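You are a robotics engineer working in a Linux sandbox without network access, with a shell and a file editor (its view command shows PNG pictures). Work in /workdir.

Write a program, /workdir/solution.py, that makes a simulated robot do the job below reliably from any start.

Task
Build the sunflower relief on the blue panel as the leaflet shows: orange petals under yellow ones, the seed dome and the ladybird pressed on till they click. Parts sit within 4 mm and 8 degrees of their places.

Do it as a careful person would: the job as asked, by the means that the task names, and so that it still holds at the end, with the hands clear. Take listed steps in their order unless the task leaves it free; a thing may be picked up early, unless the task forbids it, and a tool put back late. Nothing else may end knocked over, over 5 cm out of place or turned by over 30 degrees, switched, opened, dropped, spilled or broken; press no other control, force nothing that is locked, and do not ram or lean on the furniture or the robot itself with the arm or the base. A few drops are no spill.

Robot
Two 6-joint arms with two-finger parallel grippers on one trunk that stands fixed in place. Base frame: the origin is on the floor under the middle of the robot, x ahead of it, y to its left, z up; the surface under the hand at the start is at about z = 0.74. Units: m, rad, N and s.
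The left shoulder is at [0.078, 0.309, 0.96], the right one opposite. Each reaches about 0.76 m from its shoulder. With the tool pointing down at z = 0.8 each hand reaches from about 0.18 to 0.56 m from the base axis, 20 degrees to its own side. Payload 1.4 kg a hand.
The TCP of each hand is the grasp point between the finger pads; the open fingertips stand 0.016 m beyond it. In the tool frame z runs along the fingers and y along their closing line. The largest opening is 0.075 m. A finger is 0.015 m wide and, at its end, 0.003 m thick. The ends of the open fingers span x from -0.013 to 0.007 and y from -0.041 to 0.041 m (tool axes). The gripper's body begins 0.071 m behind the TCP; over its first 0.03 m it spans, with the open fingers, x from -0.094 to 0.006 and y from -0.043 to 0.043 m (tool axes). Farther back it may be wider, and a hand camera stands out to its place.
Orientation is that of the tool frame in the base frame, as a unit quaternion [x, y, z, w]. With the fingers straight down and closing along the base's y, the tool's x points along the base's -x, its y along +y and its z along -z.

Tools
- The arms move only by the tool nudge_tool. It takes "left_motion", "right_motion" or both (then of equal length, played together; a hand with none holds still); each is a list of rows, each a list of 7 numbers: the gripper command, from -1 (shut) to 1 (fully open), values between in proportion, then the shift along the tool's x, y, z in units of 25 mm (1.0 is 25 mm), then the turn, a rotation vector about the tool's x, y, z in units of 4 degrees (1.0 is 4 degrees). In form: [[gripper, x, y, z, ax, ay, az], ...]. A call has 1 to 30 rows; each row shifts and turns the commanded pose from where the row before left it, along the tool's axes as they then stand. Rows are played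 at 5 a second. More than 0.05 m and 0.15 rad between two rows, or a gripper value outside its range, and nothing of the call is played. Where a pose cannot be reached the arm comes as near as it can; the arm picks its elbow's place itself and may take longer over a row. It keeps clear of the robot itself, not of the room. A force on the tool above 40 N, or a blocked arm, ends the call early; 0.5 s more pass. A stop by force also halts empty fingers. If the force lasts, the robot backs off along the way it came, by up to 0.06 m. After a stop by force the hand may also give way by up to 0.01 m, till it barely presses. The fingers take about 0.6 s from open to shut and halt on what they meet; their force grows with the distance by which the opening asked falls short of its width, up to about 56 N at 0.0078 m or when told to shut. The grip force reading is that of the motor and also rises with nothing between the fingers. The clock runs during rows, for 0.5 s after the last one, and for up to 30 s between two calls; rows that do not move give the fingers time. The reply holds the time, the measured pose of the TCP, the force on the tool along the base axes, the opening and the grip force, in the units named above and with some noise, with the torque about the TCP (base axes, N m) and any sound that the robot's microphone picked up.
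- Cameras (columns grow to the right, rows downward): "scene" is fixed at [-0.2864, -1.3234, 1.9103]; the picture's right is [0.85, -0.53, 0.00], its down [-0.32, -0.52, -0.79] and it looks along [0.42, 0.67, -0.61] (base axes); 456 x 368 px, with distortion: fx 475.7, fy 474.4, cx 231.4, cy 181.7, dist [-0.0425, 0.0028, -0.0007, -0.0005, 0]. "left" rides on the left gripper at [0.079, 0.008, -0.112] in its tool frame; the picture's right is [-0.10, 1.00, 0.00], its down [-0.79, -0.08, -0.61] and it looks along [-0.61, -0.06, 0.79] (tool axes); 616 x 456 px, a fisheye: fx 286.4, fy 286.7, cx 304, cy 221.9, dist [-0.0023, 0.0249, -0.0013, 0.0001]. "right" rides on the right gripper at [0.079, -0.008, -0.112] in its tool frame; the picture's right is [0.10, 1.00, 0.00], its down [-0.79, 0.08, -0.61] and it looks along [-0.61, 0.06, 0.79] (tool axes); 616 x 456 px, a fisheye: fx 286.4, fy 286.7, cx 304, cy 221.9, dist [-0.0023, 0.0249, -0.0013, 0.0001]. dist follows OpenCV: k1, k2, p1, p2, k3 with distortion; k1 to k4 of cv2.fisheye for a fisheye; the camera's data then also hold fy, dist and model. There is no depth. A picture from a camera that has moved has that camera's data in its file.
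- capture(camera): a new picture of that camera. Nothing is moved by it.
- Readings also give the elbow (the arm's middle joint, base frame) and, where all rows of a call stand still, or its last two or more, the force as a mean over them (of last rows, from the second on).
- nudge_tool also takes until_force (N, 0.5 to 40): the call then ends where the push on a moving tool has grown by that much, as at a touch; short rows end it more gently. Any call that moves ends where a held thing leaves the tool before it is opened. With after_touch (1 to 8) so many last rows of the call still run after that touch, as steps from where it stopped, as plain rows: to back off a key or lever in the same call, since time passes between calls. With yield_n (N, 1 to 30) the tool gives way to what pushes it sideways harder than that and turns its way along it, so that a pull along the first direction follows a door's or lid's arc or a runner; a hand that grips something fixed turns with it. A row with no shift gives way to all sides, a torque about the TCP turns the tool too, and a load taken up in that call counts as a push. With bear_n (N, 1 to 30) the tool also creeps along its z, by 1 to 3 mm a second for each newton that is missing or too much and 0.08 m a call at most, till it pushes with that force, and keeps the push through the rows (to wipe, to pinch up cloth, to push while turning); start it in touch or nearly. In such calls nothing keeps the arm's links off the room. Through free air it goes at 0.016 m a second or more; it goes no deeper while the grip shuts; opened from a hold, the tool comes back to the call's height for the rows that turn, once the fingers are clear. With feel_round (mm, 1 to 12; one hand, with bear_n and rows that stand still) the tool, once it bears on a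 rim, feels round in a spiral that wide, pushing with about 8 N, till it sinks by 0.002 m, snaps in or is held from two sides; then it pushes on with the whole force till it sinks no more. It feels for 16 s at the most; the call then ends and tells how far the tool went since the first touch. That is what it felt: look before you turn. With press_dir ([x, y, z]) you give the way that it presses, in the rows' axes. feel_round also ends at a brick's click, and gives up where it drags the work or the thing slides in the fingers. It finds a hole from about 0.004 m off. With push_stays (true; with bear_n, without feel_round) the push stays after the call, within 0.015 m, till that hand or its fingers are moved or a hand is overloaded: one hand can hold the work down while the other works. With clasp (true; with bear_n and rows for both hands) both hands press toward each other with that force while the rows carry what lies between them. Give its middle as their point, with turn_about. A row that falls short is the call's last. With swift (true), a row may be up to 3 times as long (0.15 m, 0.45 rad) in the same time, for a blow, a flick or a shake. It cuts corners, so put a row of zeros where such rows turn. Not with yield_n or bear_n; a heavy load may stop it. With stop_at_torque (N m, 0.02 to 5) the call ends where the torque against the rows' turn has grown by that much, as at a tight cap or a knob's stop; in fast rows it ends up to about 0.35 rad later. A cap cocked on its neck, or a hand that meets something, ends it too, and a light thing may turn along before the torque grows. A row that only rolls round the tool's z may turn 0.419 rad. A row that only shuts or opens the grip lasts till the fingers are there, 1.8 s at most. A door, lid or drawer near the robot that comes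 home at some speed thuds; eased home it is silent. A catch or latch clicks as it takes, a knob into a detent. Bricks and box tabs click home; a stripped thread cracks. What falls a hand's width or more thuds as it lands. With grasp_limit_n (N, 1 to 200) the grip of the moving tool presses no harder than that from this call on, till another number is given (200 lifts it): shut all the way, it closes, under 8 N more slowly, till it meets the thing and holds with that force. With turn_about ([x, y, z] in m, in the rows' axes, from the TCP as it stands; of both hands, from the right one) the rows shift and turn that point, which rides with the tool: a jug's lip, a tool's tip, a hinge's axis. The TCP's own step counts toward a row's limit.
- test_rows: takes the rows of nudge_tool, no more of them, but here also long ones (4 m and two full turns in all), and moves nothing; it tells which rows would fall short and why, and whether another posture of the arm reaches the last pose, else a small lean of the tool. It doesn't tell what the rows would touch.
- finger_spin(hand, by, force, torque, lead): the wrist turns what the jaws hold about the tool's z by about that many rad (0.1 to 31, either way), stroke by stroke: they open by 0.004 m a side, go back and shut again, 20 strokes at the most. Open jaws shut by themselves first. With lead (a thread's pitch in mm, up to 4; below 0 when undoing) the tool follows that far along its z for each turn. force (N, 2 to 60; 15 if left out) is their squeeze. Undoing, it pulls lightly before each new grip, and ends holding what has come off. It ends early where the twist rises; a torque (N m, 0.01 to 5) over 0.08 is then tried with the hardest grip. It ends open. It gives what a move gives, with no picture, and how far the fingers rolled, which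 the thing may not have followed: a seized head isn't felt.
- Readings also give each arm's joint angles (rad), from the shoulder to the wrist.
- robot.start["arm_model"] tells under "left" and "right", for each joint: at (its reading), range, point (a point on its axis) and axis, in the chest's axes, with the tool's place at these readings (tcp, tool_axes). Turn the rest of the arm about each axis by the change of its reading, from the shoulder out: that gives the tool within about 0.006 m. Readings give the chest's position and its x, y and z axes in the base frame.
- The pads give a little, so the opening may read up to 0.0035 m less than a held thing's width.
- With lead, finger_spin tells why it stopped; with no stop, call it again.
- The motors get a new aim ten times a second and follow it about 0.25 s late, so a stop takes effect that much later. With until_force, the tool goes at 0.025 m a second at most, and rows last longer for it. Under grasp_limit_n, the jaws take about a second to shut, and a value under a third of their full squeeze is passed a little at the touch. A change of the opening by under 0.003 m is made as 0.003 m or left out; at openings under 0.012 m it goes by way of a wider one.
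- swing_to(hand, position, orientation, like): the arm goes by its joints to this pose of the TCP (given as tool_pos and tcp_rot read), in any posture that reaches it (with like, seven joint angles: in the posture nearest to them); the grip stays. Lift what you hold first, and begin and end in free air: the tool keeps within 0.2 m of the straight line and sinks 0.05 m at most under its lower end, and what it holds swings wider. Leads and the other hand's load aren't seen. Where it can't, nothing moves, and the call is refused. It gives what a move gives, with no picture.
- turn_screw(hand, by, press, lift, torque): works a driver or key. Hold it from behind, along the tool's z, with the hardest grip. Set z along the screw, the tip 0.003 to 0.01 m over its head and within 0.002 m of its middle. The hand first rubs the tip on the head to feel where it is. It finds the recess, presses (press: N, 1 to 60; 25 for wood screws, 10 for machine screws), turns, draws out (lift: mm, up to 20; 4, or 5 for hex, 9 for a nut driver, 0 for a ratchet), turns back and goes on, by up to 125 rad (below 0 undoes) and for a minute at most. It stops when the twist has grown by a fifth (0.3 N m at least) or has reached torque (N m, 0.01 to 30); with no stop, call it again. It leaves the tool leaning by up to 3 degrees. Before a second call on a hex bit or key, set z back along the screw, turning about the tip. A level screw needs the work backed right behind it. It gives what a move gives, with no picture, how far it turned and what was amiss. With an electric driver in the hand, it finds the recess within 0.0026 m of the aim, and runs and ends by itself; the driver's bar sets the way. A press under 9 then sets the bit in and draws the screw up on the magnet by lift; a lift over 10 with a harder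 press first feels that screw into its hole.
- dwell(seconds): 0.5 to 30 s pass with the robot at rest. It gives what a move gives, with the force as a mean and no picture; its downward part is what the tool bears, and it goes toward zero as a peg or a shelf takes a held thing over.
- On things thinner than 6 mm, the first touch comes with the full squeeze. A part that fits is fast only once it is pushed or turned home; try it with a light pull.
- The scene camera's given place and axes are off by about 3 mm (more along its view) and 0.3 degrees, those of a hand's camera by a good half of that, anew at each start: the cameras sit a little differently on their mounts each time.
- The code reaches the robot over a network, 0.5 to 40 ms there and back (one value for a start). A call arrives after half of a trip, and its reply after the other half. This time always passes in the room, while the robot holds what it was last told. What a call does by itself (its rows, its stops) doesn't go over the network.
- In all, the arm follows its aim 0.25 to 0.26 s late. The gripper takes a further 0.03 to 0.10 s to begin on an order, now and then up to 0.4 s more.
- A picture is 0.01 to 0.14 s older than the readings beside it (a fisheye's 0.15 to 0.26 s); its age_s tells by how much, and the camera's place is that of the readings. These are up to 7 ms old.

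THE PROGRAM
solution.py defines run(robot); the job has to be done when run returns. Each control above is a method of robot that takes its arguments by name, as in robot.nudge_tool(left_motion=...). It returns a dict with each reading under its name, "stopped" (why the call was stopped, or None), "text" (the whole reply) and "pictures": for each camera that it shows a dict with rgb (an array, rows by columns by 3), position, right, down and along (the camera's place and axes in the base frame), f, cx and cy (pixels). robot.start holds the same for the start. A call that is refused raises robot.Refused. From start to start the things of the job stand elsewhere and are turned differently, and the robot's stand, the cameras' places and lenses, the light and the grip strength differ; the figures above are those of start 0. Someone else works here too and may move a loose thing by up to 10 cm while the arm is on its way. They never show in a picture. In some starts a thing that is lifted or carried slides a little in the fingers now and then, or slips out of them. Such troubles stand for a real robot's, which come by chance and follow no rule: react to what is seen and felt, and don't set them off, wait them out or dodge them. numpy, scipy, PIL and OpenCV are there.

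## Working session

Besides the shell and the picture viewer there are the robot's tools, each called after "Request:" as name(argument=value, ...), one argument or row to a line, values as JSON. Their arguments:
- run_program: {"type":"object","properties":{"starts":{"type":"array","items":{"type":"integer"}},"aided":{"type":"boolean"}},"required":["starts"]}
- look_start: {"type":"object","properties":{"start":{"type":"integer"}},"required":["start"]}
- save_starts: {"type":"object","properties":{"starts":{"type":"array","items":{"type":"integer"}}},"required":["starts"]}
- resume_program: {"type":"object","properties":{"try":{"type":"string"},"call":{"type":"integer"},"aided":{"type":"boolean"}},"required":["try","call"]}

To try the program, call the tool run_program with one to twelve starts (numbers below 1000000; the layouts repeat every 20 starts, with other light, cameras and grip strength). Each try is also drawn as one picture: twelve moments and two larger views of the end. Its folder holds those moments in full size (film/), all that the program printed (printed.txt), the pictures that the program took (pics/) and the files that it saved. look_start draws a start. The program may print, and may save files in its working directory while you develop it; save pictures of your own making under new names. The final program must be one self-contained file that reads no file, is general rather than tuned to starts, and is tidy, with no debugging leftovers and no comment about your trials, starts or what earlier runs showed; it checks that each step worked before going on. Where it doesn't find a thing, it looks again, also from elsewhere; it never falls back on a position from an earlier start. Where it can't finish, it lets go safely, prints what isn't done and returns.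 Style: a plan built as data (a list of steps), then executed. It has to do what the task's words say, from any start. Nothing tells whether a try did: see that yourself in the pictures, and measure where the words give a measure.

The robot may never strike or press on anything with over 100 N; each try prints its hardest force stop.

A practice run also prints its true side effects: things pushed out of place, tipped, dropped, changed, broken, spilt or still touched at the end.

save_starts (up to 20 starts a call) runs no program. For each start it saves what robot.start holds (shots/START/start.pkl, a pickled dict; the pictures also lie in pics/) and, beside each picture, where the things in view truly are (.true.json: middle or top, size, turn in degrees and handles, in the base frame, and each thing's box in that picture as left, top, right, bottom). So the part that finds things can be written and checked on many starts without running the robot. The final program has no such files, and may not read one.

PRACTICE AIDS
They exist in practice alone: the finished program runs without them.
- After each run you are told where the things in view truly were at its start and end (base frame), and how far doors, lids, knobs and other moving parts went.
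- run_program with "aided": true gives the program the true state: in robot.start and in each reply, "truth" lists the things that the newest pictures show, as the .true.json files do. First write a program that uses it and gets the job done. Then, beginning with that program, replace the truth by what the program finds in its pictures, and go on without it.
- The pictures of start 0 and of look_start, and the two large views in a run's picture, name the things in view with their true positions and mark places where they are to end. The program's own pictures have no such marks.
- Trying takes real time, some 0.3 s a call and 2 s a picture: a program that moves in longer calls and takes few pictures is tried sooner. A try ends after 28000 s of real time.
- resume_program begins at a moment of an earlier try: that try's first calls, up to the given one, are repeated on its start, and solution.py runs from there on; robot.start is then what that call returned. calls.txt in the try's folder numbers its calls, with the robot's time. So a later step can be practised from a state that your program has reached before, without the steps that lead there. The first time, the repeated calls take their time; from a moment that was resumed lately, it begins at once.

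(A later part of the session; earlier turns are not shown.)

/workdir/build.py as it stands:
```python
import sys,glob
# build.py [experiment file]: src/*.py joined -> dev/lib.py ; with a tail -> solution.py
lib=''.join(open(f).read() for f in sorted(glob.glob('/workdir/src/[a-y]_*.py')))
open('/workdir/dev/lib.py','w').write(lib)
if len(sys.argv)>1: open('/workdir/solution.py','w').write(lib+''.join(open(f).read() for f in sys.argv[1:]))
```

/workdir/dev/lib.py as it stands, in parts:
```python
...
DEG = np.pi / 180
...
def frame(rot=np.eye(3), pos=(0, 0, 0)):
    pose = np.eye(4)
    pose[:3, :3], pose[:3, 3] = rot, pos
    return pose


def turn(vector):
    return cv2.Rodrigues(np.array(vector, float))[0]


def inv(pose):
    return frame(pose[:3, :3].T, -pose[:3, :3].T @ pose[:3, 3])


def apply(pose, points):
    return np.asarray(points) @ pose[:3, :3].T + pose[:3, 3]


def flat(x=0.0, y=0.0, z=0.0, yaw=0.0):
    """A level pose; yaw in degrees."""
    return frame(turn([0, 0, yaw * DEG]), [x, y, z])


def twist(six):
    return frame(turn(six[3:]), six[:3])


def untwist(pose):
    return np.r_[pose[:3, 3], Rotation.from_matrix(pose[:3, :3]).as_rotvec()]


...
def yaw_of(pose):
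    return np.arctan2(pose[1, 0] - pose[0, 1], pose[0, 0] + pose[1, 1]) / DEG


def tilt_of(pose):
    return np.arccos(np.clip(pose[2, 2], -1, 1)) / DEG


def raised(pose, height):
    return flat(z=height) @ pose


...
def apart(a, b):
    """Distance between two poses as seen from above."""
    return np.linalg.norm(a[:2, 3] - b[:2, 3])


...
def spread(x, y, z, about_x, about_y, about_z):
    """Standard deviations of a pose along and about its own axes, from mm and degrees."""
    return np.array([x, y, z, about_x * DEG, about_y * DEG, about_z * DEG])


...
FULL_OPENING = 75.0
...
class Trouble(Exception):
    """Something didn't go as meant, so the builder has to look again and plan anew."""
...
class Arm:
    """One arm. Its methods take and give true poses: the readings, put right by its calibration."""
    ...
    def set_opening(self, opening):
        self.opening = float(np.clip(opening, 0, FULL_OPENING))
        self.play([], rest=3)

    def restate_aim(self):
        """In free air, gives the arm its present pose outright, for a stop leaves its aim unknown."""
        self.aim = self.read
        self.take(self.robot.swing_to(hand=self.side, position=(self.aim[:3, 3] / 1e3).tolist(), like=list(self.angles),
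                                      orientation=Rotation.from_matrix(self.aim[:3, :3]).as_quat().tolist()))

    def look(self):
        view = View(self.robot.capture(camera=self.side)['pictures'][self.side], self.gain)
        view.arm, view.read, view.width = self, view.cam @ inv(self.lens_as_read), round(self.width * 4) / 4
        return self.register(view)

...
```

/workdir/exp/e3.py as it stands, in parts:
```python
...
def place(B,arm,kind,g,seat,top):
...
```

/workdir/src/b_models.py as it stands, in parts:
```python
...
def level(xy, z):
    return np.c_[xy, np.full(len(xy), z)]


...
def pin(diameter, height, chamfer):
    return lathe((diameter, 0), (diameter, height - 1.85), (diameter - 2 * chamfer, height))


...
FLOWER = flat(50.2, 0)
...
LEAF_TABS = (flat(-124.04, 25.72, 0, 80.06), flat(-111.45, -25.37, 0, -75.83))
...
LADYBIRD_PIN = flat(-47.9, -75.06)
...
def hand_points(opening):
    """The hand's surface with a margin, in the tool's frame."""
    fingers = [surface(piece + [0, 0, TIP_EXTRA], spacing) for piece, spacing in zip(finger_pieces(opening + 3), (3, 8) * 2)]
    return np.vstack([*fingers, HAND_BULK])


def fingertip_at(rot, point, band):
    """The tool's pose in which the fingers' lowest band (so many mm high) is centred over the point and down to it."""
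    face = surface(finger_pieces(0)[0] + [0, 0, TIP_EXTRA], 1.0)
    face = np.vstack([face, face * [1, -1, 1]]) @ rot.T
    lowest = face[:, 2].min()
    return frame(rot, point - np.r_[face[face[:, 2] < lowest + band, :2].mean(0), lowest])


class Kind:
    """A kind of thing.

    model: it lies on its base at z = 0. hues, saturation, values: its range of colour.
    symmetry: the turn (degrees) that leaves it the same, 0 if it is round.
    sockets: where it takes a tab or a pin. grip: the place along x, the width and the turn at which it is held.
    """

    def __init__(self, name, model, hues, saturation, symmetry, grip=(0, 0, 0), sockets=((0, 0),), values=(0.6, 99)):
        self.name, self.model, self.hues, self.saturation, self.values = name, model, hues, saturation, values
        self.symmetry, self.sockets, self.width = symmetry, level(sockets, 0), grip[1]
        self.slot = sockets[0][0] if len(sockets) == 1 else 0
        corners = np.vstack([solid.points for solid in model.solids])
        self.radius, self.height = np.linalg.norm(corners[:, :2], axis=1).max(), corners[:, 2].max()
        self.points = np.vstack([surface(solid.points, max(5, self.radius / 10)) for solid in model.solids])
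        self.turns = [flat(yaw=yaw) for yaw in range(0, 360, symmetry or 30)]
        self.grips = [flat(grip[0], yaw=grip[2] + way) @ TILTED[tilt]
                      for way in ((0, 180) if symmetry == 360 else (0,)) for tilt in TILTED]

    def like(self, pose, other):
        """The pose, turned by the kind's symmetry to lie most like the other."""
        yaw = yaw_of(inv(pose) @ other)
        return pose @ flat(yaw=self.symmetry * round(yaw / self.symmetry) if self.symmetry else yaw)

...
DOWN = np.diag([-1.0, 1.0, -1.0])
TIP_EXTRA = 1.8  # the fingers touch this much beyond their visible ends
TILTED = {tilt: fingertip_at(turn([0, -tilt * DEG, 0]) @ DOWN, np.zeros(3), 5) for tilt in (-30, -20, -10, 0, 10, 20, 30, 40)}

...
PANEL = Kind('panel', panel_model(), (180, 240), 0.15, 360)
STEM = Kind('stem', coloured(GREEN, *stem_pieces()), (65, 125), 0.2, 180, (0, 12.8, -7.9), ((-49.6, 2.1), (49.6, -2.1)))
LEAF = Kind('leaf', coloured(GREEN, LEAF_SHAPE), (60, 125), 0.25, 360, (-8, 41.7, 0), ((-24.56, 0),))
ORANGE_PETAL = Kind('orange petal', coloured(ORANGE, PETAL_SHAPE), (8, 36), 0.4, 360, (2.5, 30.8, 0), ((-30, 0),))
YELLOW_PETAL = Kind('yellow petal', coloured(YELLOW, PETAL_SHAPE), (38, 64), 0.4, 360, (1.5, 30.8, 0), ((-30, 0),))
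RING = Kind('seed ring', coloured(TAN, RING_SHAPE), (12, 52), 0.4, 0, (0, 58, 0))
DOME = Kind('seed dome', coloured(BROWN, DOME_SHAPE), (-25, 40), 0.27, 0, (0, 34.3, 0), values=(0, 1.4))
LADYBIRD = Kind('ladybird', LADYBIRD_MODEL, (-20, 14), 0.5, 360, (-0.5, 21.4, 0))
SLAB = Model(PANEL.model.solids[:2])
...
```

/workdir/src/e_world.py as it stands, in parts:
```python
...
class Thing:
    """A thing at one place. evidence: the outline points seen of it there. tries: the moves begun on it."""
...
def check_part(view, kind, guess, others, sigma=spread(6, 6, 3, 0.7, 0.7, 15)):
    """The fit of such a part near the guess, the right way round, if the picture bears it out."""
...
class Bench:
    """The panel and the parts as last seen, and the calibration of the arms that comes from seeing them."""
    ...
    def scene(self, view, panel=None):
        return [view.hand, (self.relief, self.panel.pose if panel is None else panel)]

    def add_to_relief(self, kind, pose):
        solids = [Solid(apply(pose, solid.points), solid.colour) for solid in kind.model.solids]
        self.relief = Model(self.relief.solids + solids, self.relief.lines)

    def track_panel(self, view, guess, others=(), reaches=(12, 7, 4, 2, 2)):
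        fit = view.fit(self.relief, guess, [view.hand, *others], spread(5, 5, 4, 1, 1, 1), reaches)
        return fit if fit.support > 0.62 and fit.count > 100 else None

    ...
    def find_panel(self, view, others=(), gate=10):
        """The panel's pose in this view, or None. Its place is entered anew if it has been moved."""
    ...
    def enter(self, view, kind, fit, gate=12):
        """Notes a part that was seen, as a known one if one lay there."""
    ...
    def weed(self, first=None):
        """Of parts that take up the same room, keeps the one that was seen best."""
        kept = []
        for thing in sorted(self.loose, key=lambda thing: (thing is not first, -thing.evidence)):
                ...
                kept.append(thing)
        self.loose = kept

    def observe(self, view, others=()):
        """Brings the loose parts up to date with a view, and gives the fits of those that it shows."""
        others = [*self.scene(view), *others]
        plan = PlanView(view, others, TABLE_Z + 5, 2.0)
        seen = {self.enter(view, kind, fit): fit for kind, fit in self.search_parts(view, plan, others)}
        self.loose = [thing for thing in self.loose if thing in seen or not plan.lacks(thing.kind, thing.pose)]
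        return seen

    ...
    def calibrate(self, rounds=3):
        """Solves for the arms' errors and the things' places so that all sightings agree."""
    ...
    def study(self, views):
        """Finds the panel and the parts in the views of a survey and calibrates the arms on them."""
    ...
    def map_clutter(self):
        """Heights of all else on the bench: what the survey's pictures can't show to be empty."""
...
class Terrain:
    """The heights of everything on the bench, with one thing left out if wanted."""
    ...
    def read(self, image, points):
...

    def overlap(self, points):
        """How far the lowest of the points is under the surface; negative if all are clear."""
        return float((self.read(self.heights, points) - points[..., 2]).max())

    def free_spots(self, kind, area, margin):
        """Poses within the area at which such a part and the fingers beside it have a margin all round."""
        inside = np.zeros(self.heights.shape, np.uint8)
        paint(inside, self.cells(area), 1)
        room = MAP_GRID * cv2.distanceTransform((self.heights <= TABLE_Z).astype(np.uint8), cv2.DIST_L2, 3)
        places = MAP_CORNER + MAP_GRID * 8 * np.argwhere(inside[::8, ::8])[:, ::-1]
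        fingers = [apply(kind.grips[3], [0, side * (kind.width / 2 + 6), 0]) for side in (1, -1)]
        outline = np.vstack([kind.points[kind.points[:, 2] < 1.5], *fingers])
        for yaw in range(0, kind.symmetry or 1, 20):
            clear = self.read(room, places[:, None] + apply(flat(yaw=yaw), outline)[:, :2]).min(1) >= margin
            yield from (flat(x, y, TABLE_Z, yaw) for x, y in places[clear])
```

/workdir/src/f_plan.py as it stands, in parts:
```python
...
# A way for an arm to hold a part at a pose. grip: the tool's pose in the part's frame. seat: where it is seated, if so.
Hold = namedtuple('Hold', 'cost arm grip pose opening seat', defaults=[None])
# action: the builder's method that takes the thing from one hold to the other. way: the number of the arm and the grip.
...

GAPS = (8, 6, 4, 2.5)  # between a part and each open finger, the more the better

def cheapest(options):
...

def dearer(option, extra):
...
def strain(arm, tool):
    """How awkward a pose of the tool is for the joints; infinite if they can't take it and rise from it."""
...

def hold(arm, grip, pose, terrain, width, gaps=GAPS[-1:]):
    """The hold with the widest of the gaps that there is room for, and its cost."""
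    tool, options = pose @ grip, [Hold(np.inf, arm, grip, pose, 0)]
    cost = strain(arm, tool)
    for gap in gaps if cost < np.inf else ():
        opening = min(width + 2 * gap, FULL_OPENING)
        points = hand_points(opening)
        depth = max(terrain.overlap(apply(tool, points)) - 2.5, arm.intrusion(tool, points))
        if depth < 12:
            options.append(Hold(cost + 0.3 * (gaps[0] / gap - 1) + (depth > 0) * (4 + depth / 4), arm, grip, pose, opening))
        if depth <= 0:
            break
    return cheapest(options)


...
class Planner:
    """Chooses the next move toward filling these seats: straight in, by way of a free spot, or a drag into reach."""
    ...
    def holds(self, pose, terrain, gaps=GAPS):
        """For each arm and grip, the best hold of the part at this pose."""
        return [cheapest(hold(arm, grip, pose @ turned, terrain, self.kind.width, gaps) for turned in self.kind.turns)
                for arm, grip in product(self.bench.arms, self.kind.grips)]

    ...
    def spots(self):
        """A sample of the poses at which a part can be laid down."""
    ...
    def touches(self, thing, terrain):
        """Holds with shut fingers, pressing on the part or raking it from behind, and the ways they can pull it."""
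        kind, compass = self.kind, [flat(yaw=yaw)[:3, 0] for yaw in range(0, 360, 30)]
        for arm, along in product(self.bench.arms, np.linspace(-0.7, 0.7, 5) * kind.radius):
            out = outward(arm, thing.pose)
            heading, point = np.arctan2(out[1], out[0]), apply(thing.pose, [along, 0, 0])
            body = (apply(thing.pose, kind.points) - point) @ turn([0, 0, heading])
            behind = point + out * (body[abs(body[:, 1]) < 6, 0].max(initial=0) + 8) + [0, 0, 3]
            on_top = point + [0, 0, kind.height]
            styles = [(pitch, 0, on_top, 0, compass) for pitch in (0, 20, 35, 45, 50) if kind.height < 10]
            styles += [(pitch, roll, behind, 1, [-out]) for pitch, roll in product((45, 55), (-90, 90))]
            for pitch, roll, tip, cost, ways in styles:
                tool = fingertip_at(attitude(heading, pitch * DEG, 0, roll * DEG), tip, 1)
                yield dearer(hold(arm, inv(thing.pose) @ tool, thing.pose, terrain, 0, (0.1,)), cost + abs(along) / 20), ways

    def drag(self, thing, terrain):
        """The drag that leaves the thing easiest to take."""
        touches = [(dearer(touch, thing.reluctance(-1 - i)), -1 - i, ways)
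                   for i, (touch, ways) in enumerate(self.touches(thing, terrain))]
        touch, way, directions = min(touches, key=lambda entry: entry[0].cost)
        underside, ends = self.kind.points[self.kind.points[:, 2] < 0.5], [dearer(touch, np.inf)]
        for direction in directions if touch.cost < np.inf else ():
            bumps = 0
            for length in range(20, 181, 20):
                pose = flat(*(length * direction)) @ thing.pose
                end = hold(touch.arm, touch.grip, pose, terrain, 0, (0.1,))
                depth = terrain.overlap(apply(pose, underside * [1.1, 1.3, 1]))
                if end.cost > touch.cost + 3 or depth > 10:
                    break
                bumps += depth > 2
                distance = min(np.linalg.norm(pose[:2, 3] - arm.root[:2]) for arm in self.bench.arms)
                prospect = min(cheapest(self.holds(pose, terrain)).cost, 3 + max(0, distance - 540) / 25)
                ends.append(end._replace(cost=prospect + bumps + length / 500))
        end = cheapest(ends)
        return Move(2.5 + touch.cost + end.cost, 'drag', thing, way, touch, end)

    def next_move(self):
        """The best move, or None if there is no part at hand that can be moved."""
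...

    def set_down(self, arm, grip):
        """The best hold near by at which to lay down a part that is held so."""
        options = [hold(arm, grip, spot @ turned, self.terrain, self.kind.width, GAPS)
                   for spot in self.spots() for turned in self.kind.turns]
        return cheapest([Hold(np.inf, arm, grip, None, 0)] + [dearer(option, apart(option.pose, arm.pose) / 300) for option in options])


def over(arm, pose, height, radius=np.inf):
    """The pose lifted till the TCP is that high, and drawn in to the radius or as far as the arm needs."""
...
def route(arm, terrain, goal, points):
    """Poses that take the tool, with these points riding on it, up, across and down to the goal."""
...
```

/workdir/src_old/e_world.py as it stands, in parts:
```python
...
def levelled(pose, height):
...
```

```bash
cd /workdir && python - <<'E'
p='/workdir/src/b_models.py'; s=open(p).read()
s=s.replace("sockets: where it takes a tab or a pin. grip: the place along x, the width and the turn at which it is held.",
"grips: for each way to hold it, the place along x, the width and the turn. sockets: where it takes a tab or a pin.")
s=s.replace("symmetry, grip=(0, 0, 0), sockets","symmetry, grips=(), sockets")
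s=s.replace("self.symmetry, self.sockets, self.width = symmetry, level(sockets, 0), grip[1]","self.symmetry, self.sockets = symmetry, level(sockets, 0)")
s=s.replace('''        self.grips = [flat(grip[0], yaw=grip[2] + way) @ TILTED[tilt]
                      for way in ((0, 180) if symmetry == 360 else (0,)) for tilt in TILTED]''','''        self.grips = [(flat(x, yaw=yaw + way) @ tilted, width) for x, width, yaw in grips
                      for way in ((0, 180) if symmetry == 360 else (0,)) for tilted in TILTED]''')
s=s.replace("TILTED = {tilt: fingertip_at(turn([0, -tilt * DEG, 0]) @ DOWN, np.zeros(3), 5) for tilt in (-30, -20, -10, 0, 10, 20, 30, 40)}",
"TILTED = [fingertip_at(turn([0, -tilt * DEG, 0]) @ DOWN, np.zeros(3), 5) for tilt in (0, -10, -20, -30, 10, 20, 30, 40)]")
for a,b in (("(0, 12.8, -7.9)","[(0, 12.8, -7.9)]"),("(-8, 41.7, 0)","[(-8, 41.7, 0)]"),("(2.5, 30.8, 0)","[(2.5, 30.8, 0)]"),("(1.5, 30.8, 0)","[(1.5, 30.8, 0)]"),("0, (0, 58, 0)","0, [(0, 58, 0)]"),("(0, 34.3, 0)","[(0, 34.3, 0)]"),("(-0.5, 21.4, 0)","[(-0.5, 21.4, 0), (0.8, 27, 90)]")):
    assert a in s; s=s.replace(a,b)
open(p,'w').write(s)
p='/workdir/src/e_world.py'; s=open(p).read()
s=s.replace('''        fingers = [apply(kind.grips[3], [0, side * (kind.width / 2 + 6), 0]) for side in (1, -1)]
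        outline = np.vstack([kind.points[kind.points[:, 2] < 1.5], *fingers])''','''        grip, width = kind.grips[0]
        outline = np.vstack([kind.points[kind.points[:, 2] < 1.5], apply(grip, np.outer([1, -1], [0, width / 2 + 6, 0]))])''')
open(p,'w').write(s)
p='/workdir/src/f_plan.py'; s=open(p).read()
s=s.replace("'cost arm grip pose opening seat', defaults=[None])","'cost arm grip width pose opening seat', defaults=[0, None])")
s=s.replace("def hold(arm, grip, pose, terrain, width, gaps=GAPS[-1:]):","def hold(arm, grip, width, pose, terrain, gaps=GAPS):")
s=s.replace("[Hold(np.inf, arm, grip, pose, 0)]","[Hold(np.inf, arm, grip, width, pose)]").replace("arm, grip, pose, opening))","arm, grip, width, pose, opening))")
s=s.replace("hold(arm, grip, pose @ turned, terrain, self.kind.width, gaps)","hold(arm, *grip, pose @ turned, terrain, gaps)")
s=s.replace("hold(arm, inv(thing.pose) @ tool, thing.pose, terrain, 0, (0.1,))","hold(arm, inv(thing.pose) @ tool, 0, thing.pose, terrain, SHUT)")
s=s.replace("hold(touch.arm, touch.grip, pose, terrain, 0, (0.1,))","hold(touch.arm, touch.grip, 0, pose, terrain, SHUT)")
s=s.replace("GAPS[-1:]","SNUG").replace("GAPS = (8, 6, 4, 2.5)  # between a part and each open finger, the more the better","GAPS, SNUG, SHUT = (8, 6, 4, 2.5), (2.5,), (0.1,)  # beside each open finger: to take a part, to leave it, to press")
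a=s.index('    def set_down'); b=s.index('def over')
s=s[:a]+'''    def set_down(self, held):
        """The best hold near by at which to lay down a part that is held so."""
        options = [hold(held.arm, held.grip, held.width, spot @ turned, self.terrain)
                   for spot in self.spots() for turned in self.kind.turns]
        return cheapest([dearer(held, np.inf), *(dearer(option, apart(option.pose, held.arm.pose) / 300) for option in options)])


'''+s[b:]
open(p,'w').write(s)
E
cat > src/g_build.py <<'E'


# ---------------------------------------------------------------- the job

# seats: the parts' poses in the panel's frame. peg: how far what they go on stands above the seat.
Step = namedtuple('Step', 'kind seats peg clicks')
PLAN = [
    Step(STEM, [flat(-83.08, 0)], 7.2, False),
    Step(LEAF, [at @ flat(-LEAF.slot) for at in LEAF_TABS], 8, False),
    Step(ORANGE_PETAL, [FLOWER @ flat(yaw=yaw) @ flat(53) for yaw in range(30, 360, 60)], 8, False),
    Step(YELLOW_PETAL, [FLOWER @ flat(yaw=yaw) @ flat(53, 0, 9.1) for yaw in range(0, 360, 60)], 8, False),
    Step(RING, [FLOWER @ flat(z=17.2)], 17.3, False),
    Step(DOME, [FLOWER @ flat(z=25.4)], 9, True),
    Step(LADYBIRD, [LADYBIRD_PIN], 6.85, True),
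]

# Postures as Arm.posture takes them.
SURVEY = {
    'right': ((-55, 260, 890, 0, 8, -10), (-25, 300, 890, 0, -8, 10), (-25, 440, 890, 15, -8, -25), (5, 430, 900, 15, 0, 30),
              (5, 290, 860, -5, -8, -10), (35, 340, 890, 5, 8, 40), (35, 460, 900, 20, 8, 30), (-5, 380, 910, 8, 0, -15)),
    'left': ((-10, 480, 980, 22, 0, -10), (-30, 500, 970, 22, -8, -10), (-50, 450, 940, 12, 8, -40), (-45, 330, 940, 0, -8, -30),
             (-40, 240, 960, -10, 0, 0), (-25, 380, 960, 8, 8, 20), (-5, 290, 980, 5, 0, 10), (10, 240, 980, -10, 0, 0)),
}
PARKED = {'right': (-35, 270, 900), 'left': (40, 270, 980)}


class Builder:
    def __init__(self, robot):
        self.arms = [Arm(robot, side) for side in SURVEY]
        self.bench = Bench(self.arms)
        self.arm = None  # the one that is at work
        self.held = None  # its hold, while it has a part
        self.panel = None  # the panel's pose as its last picture had it

    # -------- getting about

    def survey(self):
        views = []
        for arm in self.arms:
            for posture in SURVEY[arm.side]:
                arm.move(arm.posture(*posture))
                views.append(arm.look())
            arm.move(arm.posture(*PARKED[arm.side]))
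        self.bench.study(views)

    def travel(self, arm, goal, kind=None):
        """Takes the arm to the goal, with a part of this kind in its hold, once the other arm is out of the way."""
        if arm is not self.arm:
            self.park()
        self.arm, points = arm, hand_points(round(arm.opening))
        if kind:
            points = np.vstack([points, apply(inv(self.held.grip), kind.points)])
        arm.move(*route(arm, Terrain(self.bench), goal, points))
        if np.linalg.norm(arm.aim[:3, 3] - arm.read[:3, 3]) > 25:
            raise Trouble(f'the {arm.side} arm fell short')

    def park(self):
        if self.arm:
            self.travel(self.arm, self.arm.posture(*PARKED[self.arm.side]))
            self.arm = None

    def look_round(self):
        """One picture, with which the panel and the loose parts are brought up to date."""
        view = self.arm.look()
        self.panel = self.bench.find_panel(view)
        seen = self.bench.observe(view, self.panel)
        return view, seen

    def search(self, near):
        """Looks from one more place each time that it is asked, beginning near this pose."""
        places = [(arm, arm.posture(heading, radius, 870, pitch, 0, 25 * (-1) ** i))
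                  for arm in self.arms for i, heading in enumerate(range(-75, 76, 25))
                  for radius, pitch in ((240, -10), (330, 0), (430, 10), (520, 25))]
        for arm, pose in sorted(places, key=lambda place: apart(place[1], near))[:24]:
            if hold(arm, np.eye(4), FULL_OPENING, raised(pose, -30), Terrain(self.bench), SNUG).cost < 3:
                arm.opening = FULL_OPENING
                self.travel(arm, pose)
                self.look_round()
                yield True

    # -------- taking and leaving parts

    def approach(self, thing, take, height):
        """Hovers over a part till a picture has it where it is expected, and gives its pose there."""
        arm, kind, pose = take.arm, thing.kind, take.pose
        for _ in range(3):
            self.travel(arm, over(arm, pose @ take.grip, (pose @ take.grip)[2, 3] + height))
            view, seen = self.look_round()
            fit = seen.get(thing) or check_part(view, kind, pose, self.bench.scene(view, self.panel))
            found = fit and self.bench.enter(view, kind, fit)
            self.bench.loose = [other for other in self.bench.loose if other is not thing or found is thing]
            self.bench.weed(first=found)
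            if found is not thing:
                raise Trouble(f'the {kind.name} is not where it was seen')
            expected, pose = pose, levelled(kind.like(fit.pose, pose), fit.pose[2, 3])
            if apart(pose, expected) < 6 and abs(yaw_of(inv(expected) @ pose)) < 10:
                return pose
            if strain(arm, pose @ take.grip) == np.inf:
                break
        raise Trouble(f'the {kind.name} is hard to get at')

    def pick(self, thing, take):
        arm, kind = take.arm, thing.kind
        arm.opening = take.opening
        tool = self.approach(thing, take, 25) @ take.grip
        lag = 0.7 * arm.lag
        arm.move(raised(tool, 11), raised(tool, -4), stride=8, lag=lag, rest=3)
        log('down', six(inv(tool @ inv(take.grip)) @ arm.pose @ inv(take.grip)), arm.force)
        if arm.pose[2, 3] > tool[2, 3] + 5:
            raise Trouble(f'the fingers met something beside the {kind.name}')
        arm.set_opening(0)
        if abs(arm.width + 1 - take.width) > 3:
            raise Trouble(f'the fingers hold {arm.width:.0f} mm, which is no {kind.name}')
        self.held = take
        self.bench.loose.remove(thing)
        arm.move(raised(tool, 15), stride=10, lag=lag, rest=0)
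        arm.move(over(arm, tool, 825), lag=lag)
        view = arm.look()
        self.check_hold(view, kind, self.bench.scene(view), spread(3, 1, 2, 1, 4, 4))

    def check_hold(self, view, kind, others, sigma=spread(1.5, 0.5, 1, 1, 2, 2)):
        """Measures how the part lies in the fingers."""
        if abs(self.arm.width + 1 - self.held.width) > 6:
            raise Trouble(f'the {kind.name} has slipped from the fingers')
        expected = view.tool @ inv(self.held.grip)
        fit = view.fit(kind.model, expected, others, sigma, (7, 4, 2, 2))
        if fit.support < 0.75:
            slides = [twist([x, 0, z, 0, pitch * DEG, 0]) for x, z, pitch in product((-6, 0, 6), (-3, 0), (-12, 0, 12))]
            fits = [view.fit(kind.model, expected @ slide, others, spread(4, 1, 3, 1, 8, 4), (7, 4, 2, 2)) for slide in slides]
            fit = max([fit, *fits], key=lambda fit: fit.support * fit.count)
        log('hand', six(inv(expected) @ fit.pose), round(fit.support, 2), fit.count, round(self.arm.width, 1))
        if fit.support < 0.5:
            raise Trouble(f'the {kind.name} is not seen in the fingers')
        self.held = self.held._replace(grip=inv(kind.like(fit.pose, expected)) @ view.tool)

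    def let_go(self, opening):
        """Eases off, opens the fingers and rises clear."""
        arm, tool = self.arm, self.arm.pose
        arm.move(tool)
        arm.set_opening(opening)
        self.held = None
        arm.move(raised(tool, 20), stride=10, rest=0)
        arm.move(over(arm, tool, tool[2, 3] + 45), stride=15, rest=0)
        arm.set_opening(FULL_OPENING)

    def lay_down(self, kind, leave):
        arm, tool = self.arm, leave.pose @ self.held.grip
        self.travel(arm, raised(tool, 25), kind)
        view = arm.look()
        self.check_hold(view, kind, self.bench.scene(view))
        tool = leave.pose @ self.held.grip
        arm.move(raised(tool, 8), raised(tool, -5), stride=6, lag=0.7 * arm.lag, rest=3)
        self.let_go(leave.opening)
        self.bench.loose.append(Thing(kind, leave.pose))
        self.look_round()

    # -------- seating parts

    def sight(self, kind, goal):
        """One picture of the panel and the held part; gives how far the part's sockets are off their goal."""
        view = self.arm.look()
        part = [(kind.model, view.tool @ inv(self.held.grip))]
        fit = self.bench.track_panel(view, self.panel, part, (7, 4, 2, 2))
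        if fit is None:
            raise Trouble('the panel is not where it was seen')
        self.panel = fit.pose
        self.check_hold(view, kind, self.bench.scene(view, self.panel))
        miss = apply(inv(self.panel @ goal) @ view.tool @ inv(self.held.grip), kind.sockets) - kind.sockets
        log('miss', miss.ravel(), round(fit.support, 2), fit.count, self.arm.force)
        return miss

    def hover(self, step, goal):
        """Carries the part to above its goal, wherever the panel proves to be."""
        arm, kind, height = self.arm, step.kind, max(step.peg + 20, 44 - goal[2, 3])
        self.panel = self.bench.panel.pose
        for _ in range(4):
            if hold(arm, self.held.grip, self.held.width, self.panel @ goal, Terrain(self.bench), SNUG).cost == np.inf:
                break
            self.travel(arm, raised(self.panel @ goal @ self.held.grip, height), kind)
            view = arm.look()
            expected, self.panel = self.panel, self.bench.find_panel(view, [(kind.model, view.tool @ inv(self.held.grip))])
            if self.panel is None:
                raise Trouble('the panel is not seen')
            self.check_hold(view, kind, self.bench.scene(view, self.panel))
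            if apart(expected @ goal, self.panel @ goal) < 10:
                return
        raise Trouble(f'the {kind.name} can not be seated in this hold')

    def thread(self, step, goal):
        """Lines the part up over its peg and lowers it; tells whether it went on."""
        arm, kind, peg = self.arm, step.kind, step.peg
        tool = lambda height: raised(self.panel @ goal @ self.held.grip, height)
        arm.move(tool(peg + 19), tool(peg + 13), stride=6, lag=0.7 * arm.lag)
        self.sight(kind, goal)
        lag = arm.lag
        for _ in range(4):
            arm.move(tool(peg + 9), tool(peg + 3), stride=5, lag=lag)
            if abs(self.sight(kind, goal)[:, :2]).max() < 0.7:
                break
            lag = (lag + arm.lag) / 2
        lag = arm.lag
        arm.move(tool(peg - 4), stride=2.5, lag=lag, rest=3)
        for radius in (1.5, 3, 0):
            if self.sight(kind, goal)[:, 2].max() < peg - 2.2:
                arm.move(tool(-3), stride=2.5, lag=lag, rest=3)
                return True
            spiral = [flat(yaw=turned) @ flat(radius * turned / 900) for turned in range(40, 901, 40) if radius]
            arm.move(*[frame(pos=at[:3, 3]) @ tool(peg - 4) for at in spiral], tool(peg - 4), lag=lag, rest=3)
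        return False

    def inspect(self, kind, goal):
        """The pose in the panel's frame of a part that has been left on its peg."""
        view = self.arm.look()
        self.panel = self.bench.find_panel(view, [(kind.model, self.panel @ goal)])
        if self.panel is None:
            raise Trouble('the panel is not seen')
        fit = view.fit(kind.model, self.panel @ goal, self.bench.scene(view, self.panel), spread(2, 2, 3, 3, 3, 4), (7, 4, 2, 2))
        off = inv(self.panel @ goal) @ kind.like(fit.pose, self.panel @ goal)
        log('left', six(off), round(fit.support, 2), fit.count)
        if fit.support < 0.6 or np.hypot(*off[:2, 3]) > 3.5 or abs(yaw_of(off)) > 7:
            raise Trouble(f'the {kind.name} is not on its peg')
        return goal @ off

    def press(self, step, goal, seat):
        """Presses on top of the part with the fingertips: lightly, or till it clicks."""
        kind, terrain = step.kind, Terrain(self.bench)
        top = apply(goal, [kind.slot / 2, 0, kind.height])
        options = [hold(self.arm, flat(*top, yaw) @ tilted, 4, self.panel, terrain, SHUT)
                   for yaw in range(0, 360, 30) for tilted in TILTED]
        way = min(range(len(options)), key=lambda i: options[i].cost + seat.tries[-1 - i])
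        seat.tries[-1 - way] += 1
        arm, grip = self.arm, options[way].grip
        self.travel(arm, raised(self.panel @ grip, 30))
        self.inspect(kind, goal)
        arm.opening, tool, clicks, lag = 4, self.panel @ grip, arm.clicks, 0.7 * arm.lag
        arm.move(raised(tool, 12), raised(tool, 5), stride=5, lag=lag, rest=3)
        lag = arm.lag
        for depth in range(8, 60, 6):
            arm.move(raised(tool, -depth), stride=3, lag=lag, rest=3)
            log('press', depth, arm.pose[:3, 3] - tool[:3, 3], arm.force, arm.clicks)
            if arm.clicks > clicks or arm.force[2] > (30 if step.clicks else 8) or apart(arm.pose, tool) > 6:
                break
        arm.move(tool, raised(tool, 20), stride=10, rest=0)
        arm.move(over(arm, tool, tool[2, 3] + 35), stride=15, rest=0)
        arm.set_opening(FULL_OPENING)

    def secure(self, step, goal, seat, clicks):
        """Sees to it that a part on its peg is home; gives its pose in the panel's frame."""
        for presses in range(4):
            pose = self.inspect(step.kind, goal)
            proud = (apply(inv(goal) @ pose, step.kind.sockets)[:, 2].max() > 2 or tilt_of(pose) > 3) and presses < 2
            if self.arm.clicks > clicks if step.clicks else not proud:
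                return pose
            self.press(step, goal, seat)
        raise Trouble(f'the {step.kind.name} did not click')

    # -------- the moves

    def seat(self, step, move):
        kind, seat = step.kind, move.leave.seat
        goal = inv(self.bench.panel.pose) @ move.leave.pose
        self.pick(move.thing, move.take)
        seat.tries[move.way] += 1
        clicks = self.arm.clicks
        self.hover(step, goal)
        if not any(self.thread(step, goal) for _ in range(3)):
            raise Trouble(f'the {kind.name} does not go on')
        self.let_go(move.leave.opening)
        self.bench.add_to_relief(kind, levelled(self.secure(step, goal, seat, clicks), goal[2, 3]))
        return seat

    def relay(self, step, move):
        self.pick(move.thing, move.take)
        self.lay_down(step.kind, move.leave)

    def drag(self, step, move):
        arm, take = move.take.arm, move.take
        arm.opening = 50
        tool = self.approach(move.thing, take, 65) @ take.grip
        end = frame(pos=move.leave.pose[:3, 3] - take.pose[:3, 3]) @ tool
        arm.opening = 0
        arm.move(over(arm, tool, tool[2, 3] + 30), raised(tool, 12), stride=8, rest=3)
        lag = 0.7 * arm.lag
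        arm.move(raised(tool, -4.5), stride=5, lag=lag, rest=3)
        log('touch', arm.pose[:3, 3] - tool[:3, 3], arm.force)
        arm.move(raised(end, -4.5), stride=8, lag=lag, rest=3)
        log('pulled', arm.pose[:3, 3] - end[:3, 3], arm.force)
        arm.move(raised(end, 25), over(arm, end, end[2, 3] + 65), stride=15, rest=0)
        arm.set_opening(50)
        self.look_round()

    def recover(self, kind):
        """After trouble: lifts the hand clear, lays down what it still holds, and looks."""
        arm = self.arm
        if self.held and arm.width < self.held.width - 8:
            self.held = None
        if not self.held and arm.opening < arm.width:
            arm.set_opening(arm.width + 5)
        arm.move(raised(arm.pose, 20), over(arm, arm.pose, 825), stride=15)
        arm.restate_aim()
        if self.held:
            leave = Planner(self.bench, kind, []).set_down(self.held)
            self.lay_down(kind, leave)
        else:
            arm.set_opening(FULL_OPENING)
            self.look_round()

    def do(self, step, seats):
        """Fills the step's seats, striking each one off the list."""
        kind, bench = step.kind, self.bench
        looks, troubled = self.search(bench.panel.pose), False
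        for _ in range(30 + 8 * len(seats)):
            try:
                if troubled:
                    self.recover(kind)
                    looks, troubled = self.search(self.arm.pose), False
                bench.calibrate(1)
                bench.weed()
                bench.map_clutter()
                move = Planner(bench, kind, seats).next_move()
                if move is None:
                    log('search', kind.name)
                    if not next(looks, False):
                        return
                    continue
                log('==', kind.name, move.action, move.take.arm.side, move.way, round(move.take.cost, 2), round(move.leave.cost, 2), move.take.pose[:2, 3], move.leave.pose[:2, 3])
                move.thing.tries[move.way] += 1
                filled = getattr(self, move.action)(step, move)
                seats[:] = [seat for seat in seats if seat is not filled]
                if not seats:
                    return
            except Trouble as trouble:
                print(f'{trouble}; looking again')
                troubled = True


def run(robot):
    builder = Builder(robot)
    left = [(step, [Thing(step.kind, pose) for pose in step.seats]) for step in PLAN]
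    builder.survey()
    for step, seats in left:
        builder.do(step, seats)
        if seats:
            break
    builder.park()
    missing = [f'{len(seats)} x {step.kind.name}' for step, seats in left if seats]
    print('Not done: ' + ', '.join(missing) if missing else 'The sunflower is built.')
E
python - <<'E'
p='/workdir/src/e_world.py'; s=open(p).read()
s=s.replace('''    def observe(self, view, others=()):''','''    def observe(self, view, panel):''').replace("others = [*self.scene(view), *others]\n        plan","others = self.scene(view, panel)\n        plan")
open(p,'w').write(s)
E
cat > exp/dbg.py <<'E'


import pickle,time,traceback
np.set_printoptions(precision=1,suppress=True,linewidth=170)
def six(T): u=untwist(T); return np.r_[u[:3],u[3:]/DEG]
class Rec:
    def __init__(s,robot): s.r=robot; s.start=robot.start; s.log=[]; s.Refused=robot.Refused
    def __getattr__(s,n):
        def f(**k):
            r=getattr(s.r,n)(**k); s.log.append((n,k,r)); return r
        return f
REC=[]; LINES=[]; say=print
def log(*a): LINES.append(' '.join(map(str,(len(REC[0].log),)+a)))
def print(*a): log('!!',*a); say(len(REC[0].log),*a)
job=run
def run(robot):
    REC[:]=[Rec(robot)]; LINES.clear(); t=time.process_time()
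    try: job(REC[0])
    except Exception: print(traceback.format_exc()[-900:])
    say('calls',len(REC[0].log),'cpu',round(time.process_time()-t))
    open('log.txt','w').write('\n'.join(LINES)+'\n'); pickle.dump((robot.start,REC[0].log),open('log.pkl','wb'))
E
python build.py exp/dbg.py; python -c "import solution"; df -h /workdir | tail -1; du -sh runs
```

```text
/dev/vda        252G  4.4G   77G   6% /
1.4G	runs
```

Request:
run_program(
  starts=[1],
  aided=true,
)

```text
start 1: the program ran to its end; ended at 1279 s after 776 calls; force stops 0; side effects: ez block was pushed out of place; picture: runs/013_start1/film.png
truly, at the start (base frame, m): blue relief panel middle [0.412, -0.184, 0.763], turned -89.0 degrees; orange petal middle [0.33, -0.026, 0.745], turned -22.0 degrees; orange petal middle [0.437, 0.047, 0.745], turned -173.0 degrees; orange petal middle [0.456, 0.162, 0.744], turned -179.0 degrees; orange petal middle [0.295, 0.117, 0.744], turned 13.0 degrees; orange petal middle [0.657, 0.08, 0.744], turned -13.0 degrees; orange petal middle [0.579, 0.001, 0.745], turned -21.0 degrees; yellow petal middle [0.273, 0.049, 0.745], turned 169.0 degrees; yellow petal middle [0.321, 0.187, 0.744], turned 167.0 degrees; yellow petal middle [0.478, -0.011, 0.744], turned -180.0 degrees; yellow petal middle [0.395, 0.099, 0.745], turned -1.0 degrees; yellow petal middle [0.491, 0.225, 0.744], turned 23.0 degrees; yellow petal middle [0.599, 0.253, 0.744], turned 22.0 degrees; green leaf middle [0.314, -0.429, 0.744], turned 1.0 degrees; green leaf middle [0.546, -0.356, 0.744], turned -125.0 degrees; flower stem middle [0.343, -0.332, 0.744], turned 85.0 degrees
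truly, at the end (base frame, m): blue relief panel middle [0.412, -0.184, 0.763], turned -89.0 degrees; orange petal middle [0.507, -0.156, 0.756], turned 31.0 degrees; orange petal middle [0.416, -0.211, 0.756], turned -149.0 degrees; orange petal middle [0.415, -0.159, 0.756], turned 154.0 degrees; orange petal middle [0.508, -0.209, 0.756], turned -29.0 degrees; orange petal middle [0.462, -0.236, 0.756], turned -90.0 degrees; orange petal middle [0.462, -0.13, 0.756], turned 89.0 degrees; yellow petal middle [0.409, -0.184, 0.766], turned -180.0 degrees; yellow petal middle [0.488, -0.137, 0.766], turned 61.0 degrees; yellow petal middle [0.435, -0.229, 0.766], turned -120.0 degrees; yellow petal middle [0.515, -0.183, 0.766], turned 1.0 degrees; yellow petal middle [0.434, -0.139, 0.766], turned 123.0 degrees; yellow petal middle [0.488, -0.229, 0.766], turned -61.0 degrees; green leaf middle [0.292, -0.136, 0.756], turned 80.0 degrees; green leaf middle [0.306, -0.234, 0.756], turned -77.0 degrees; flower stem middle [0.329, -0.185, 0.756], turned 91.0 degrees
399 the yellow petal is not where it was seen; looking again
444 the right arm fell short; looking again
450 the right arm fell short; looking again
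476 the yellow petal is not where it was seen; looking again
611 the seed dome is not seen in the fingers; looking again
646 the seed dome is not on its peg; looking again
656 the left arm fell short; looking again
662 the left arm fell short; looking again
668 the left arm fell short; looking again
674 the left arm fell short; looking again
680 the left arm fell short; looking again
686 the left arm fell short; looking again
692 the left arm fell short; looking again
698 the left arm fell short; looking again
704 the left arm fell short; looking again
710 the left arm fell short; looking again
716 the left arm fell short; looking again
722 the left arm fell short; looking again
728 the left arm fell short; looking again
734 the left arm fell short; looking again
776 Not done: 1 x seed dome, 1 x ladybird
calls 776 cpu 135
```

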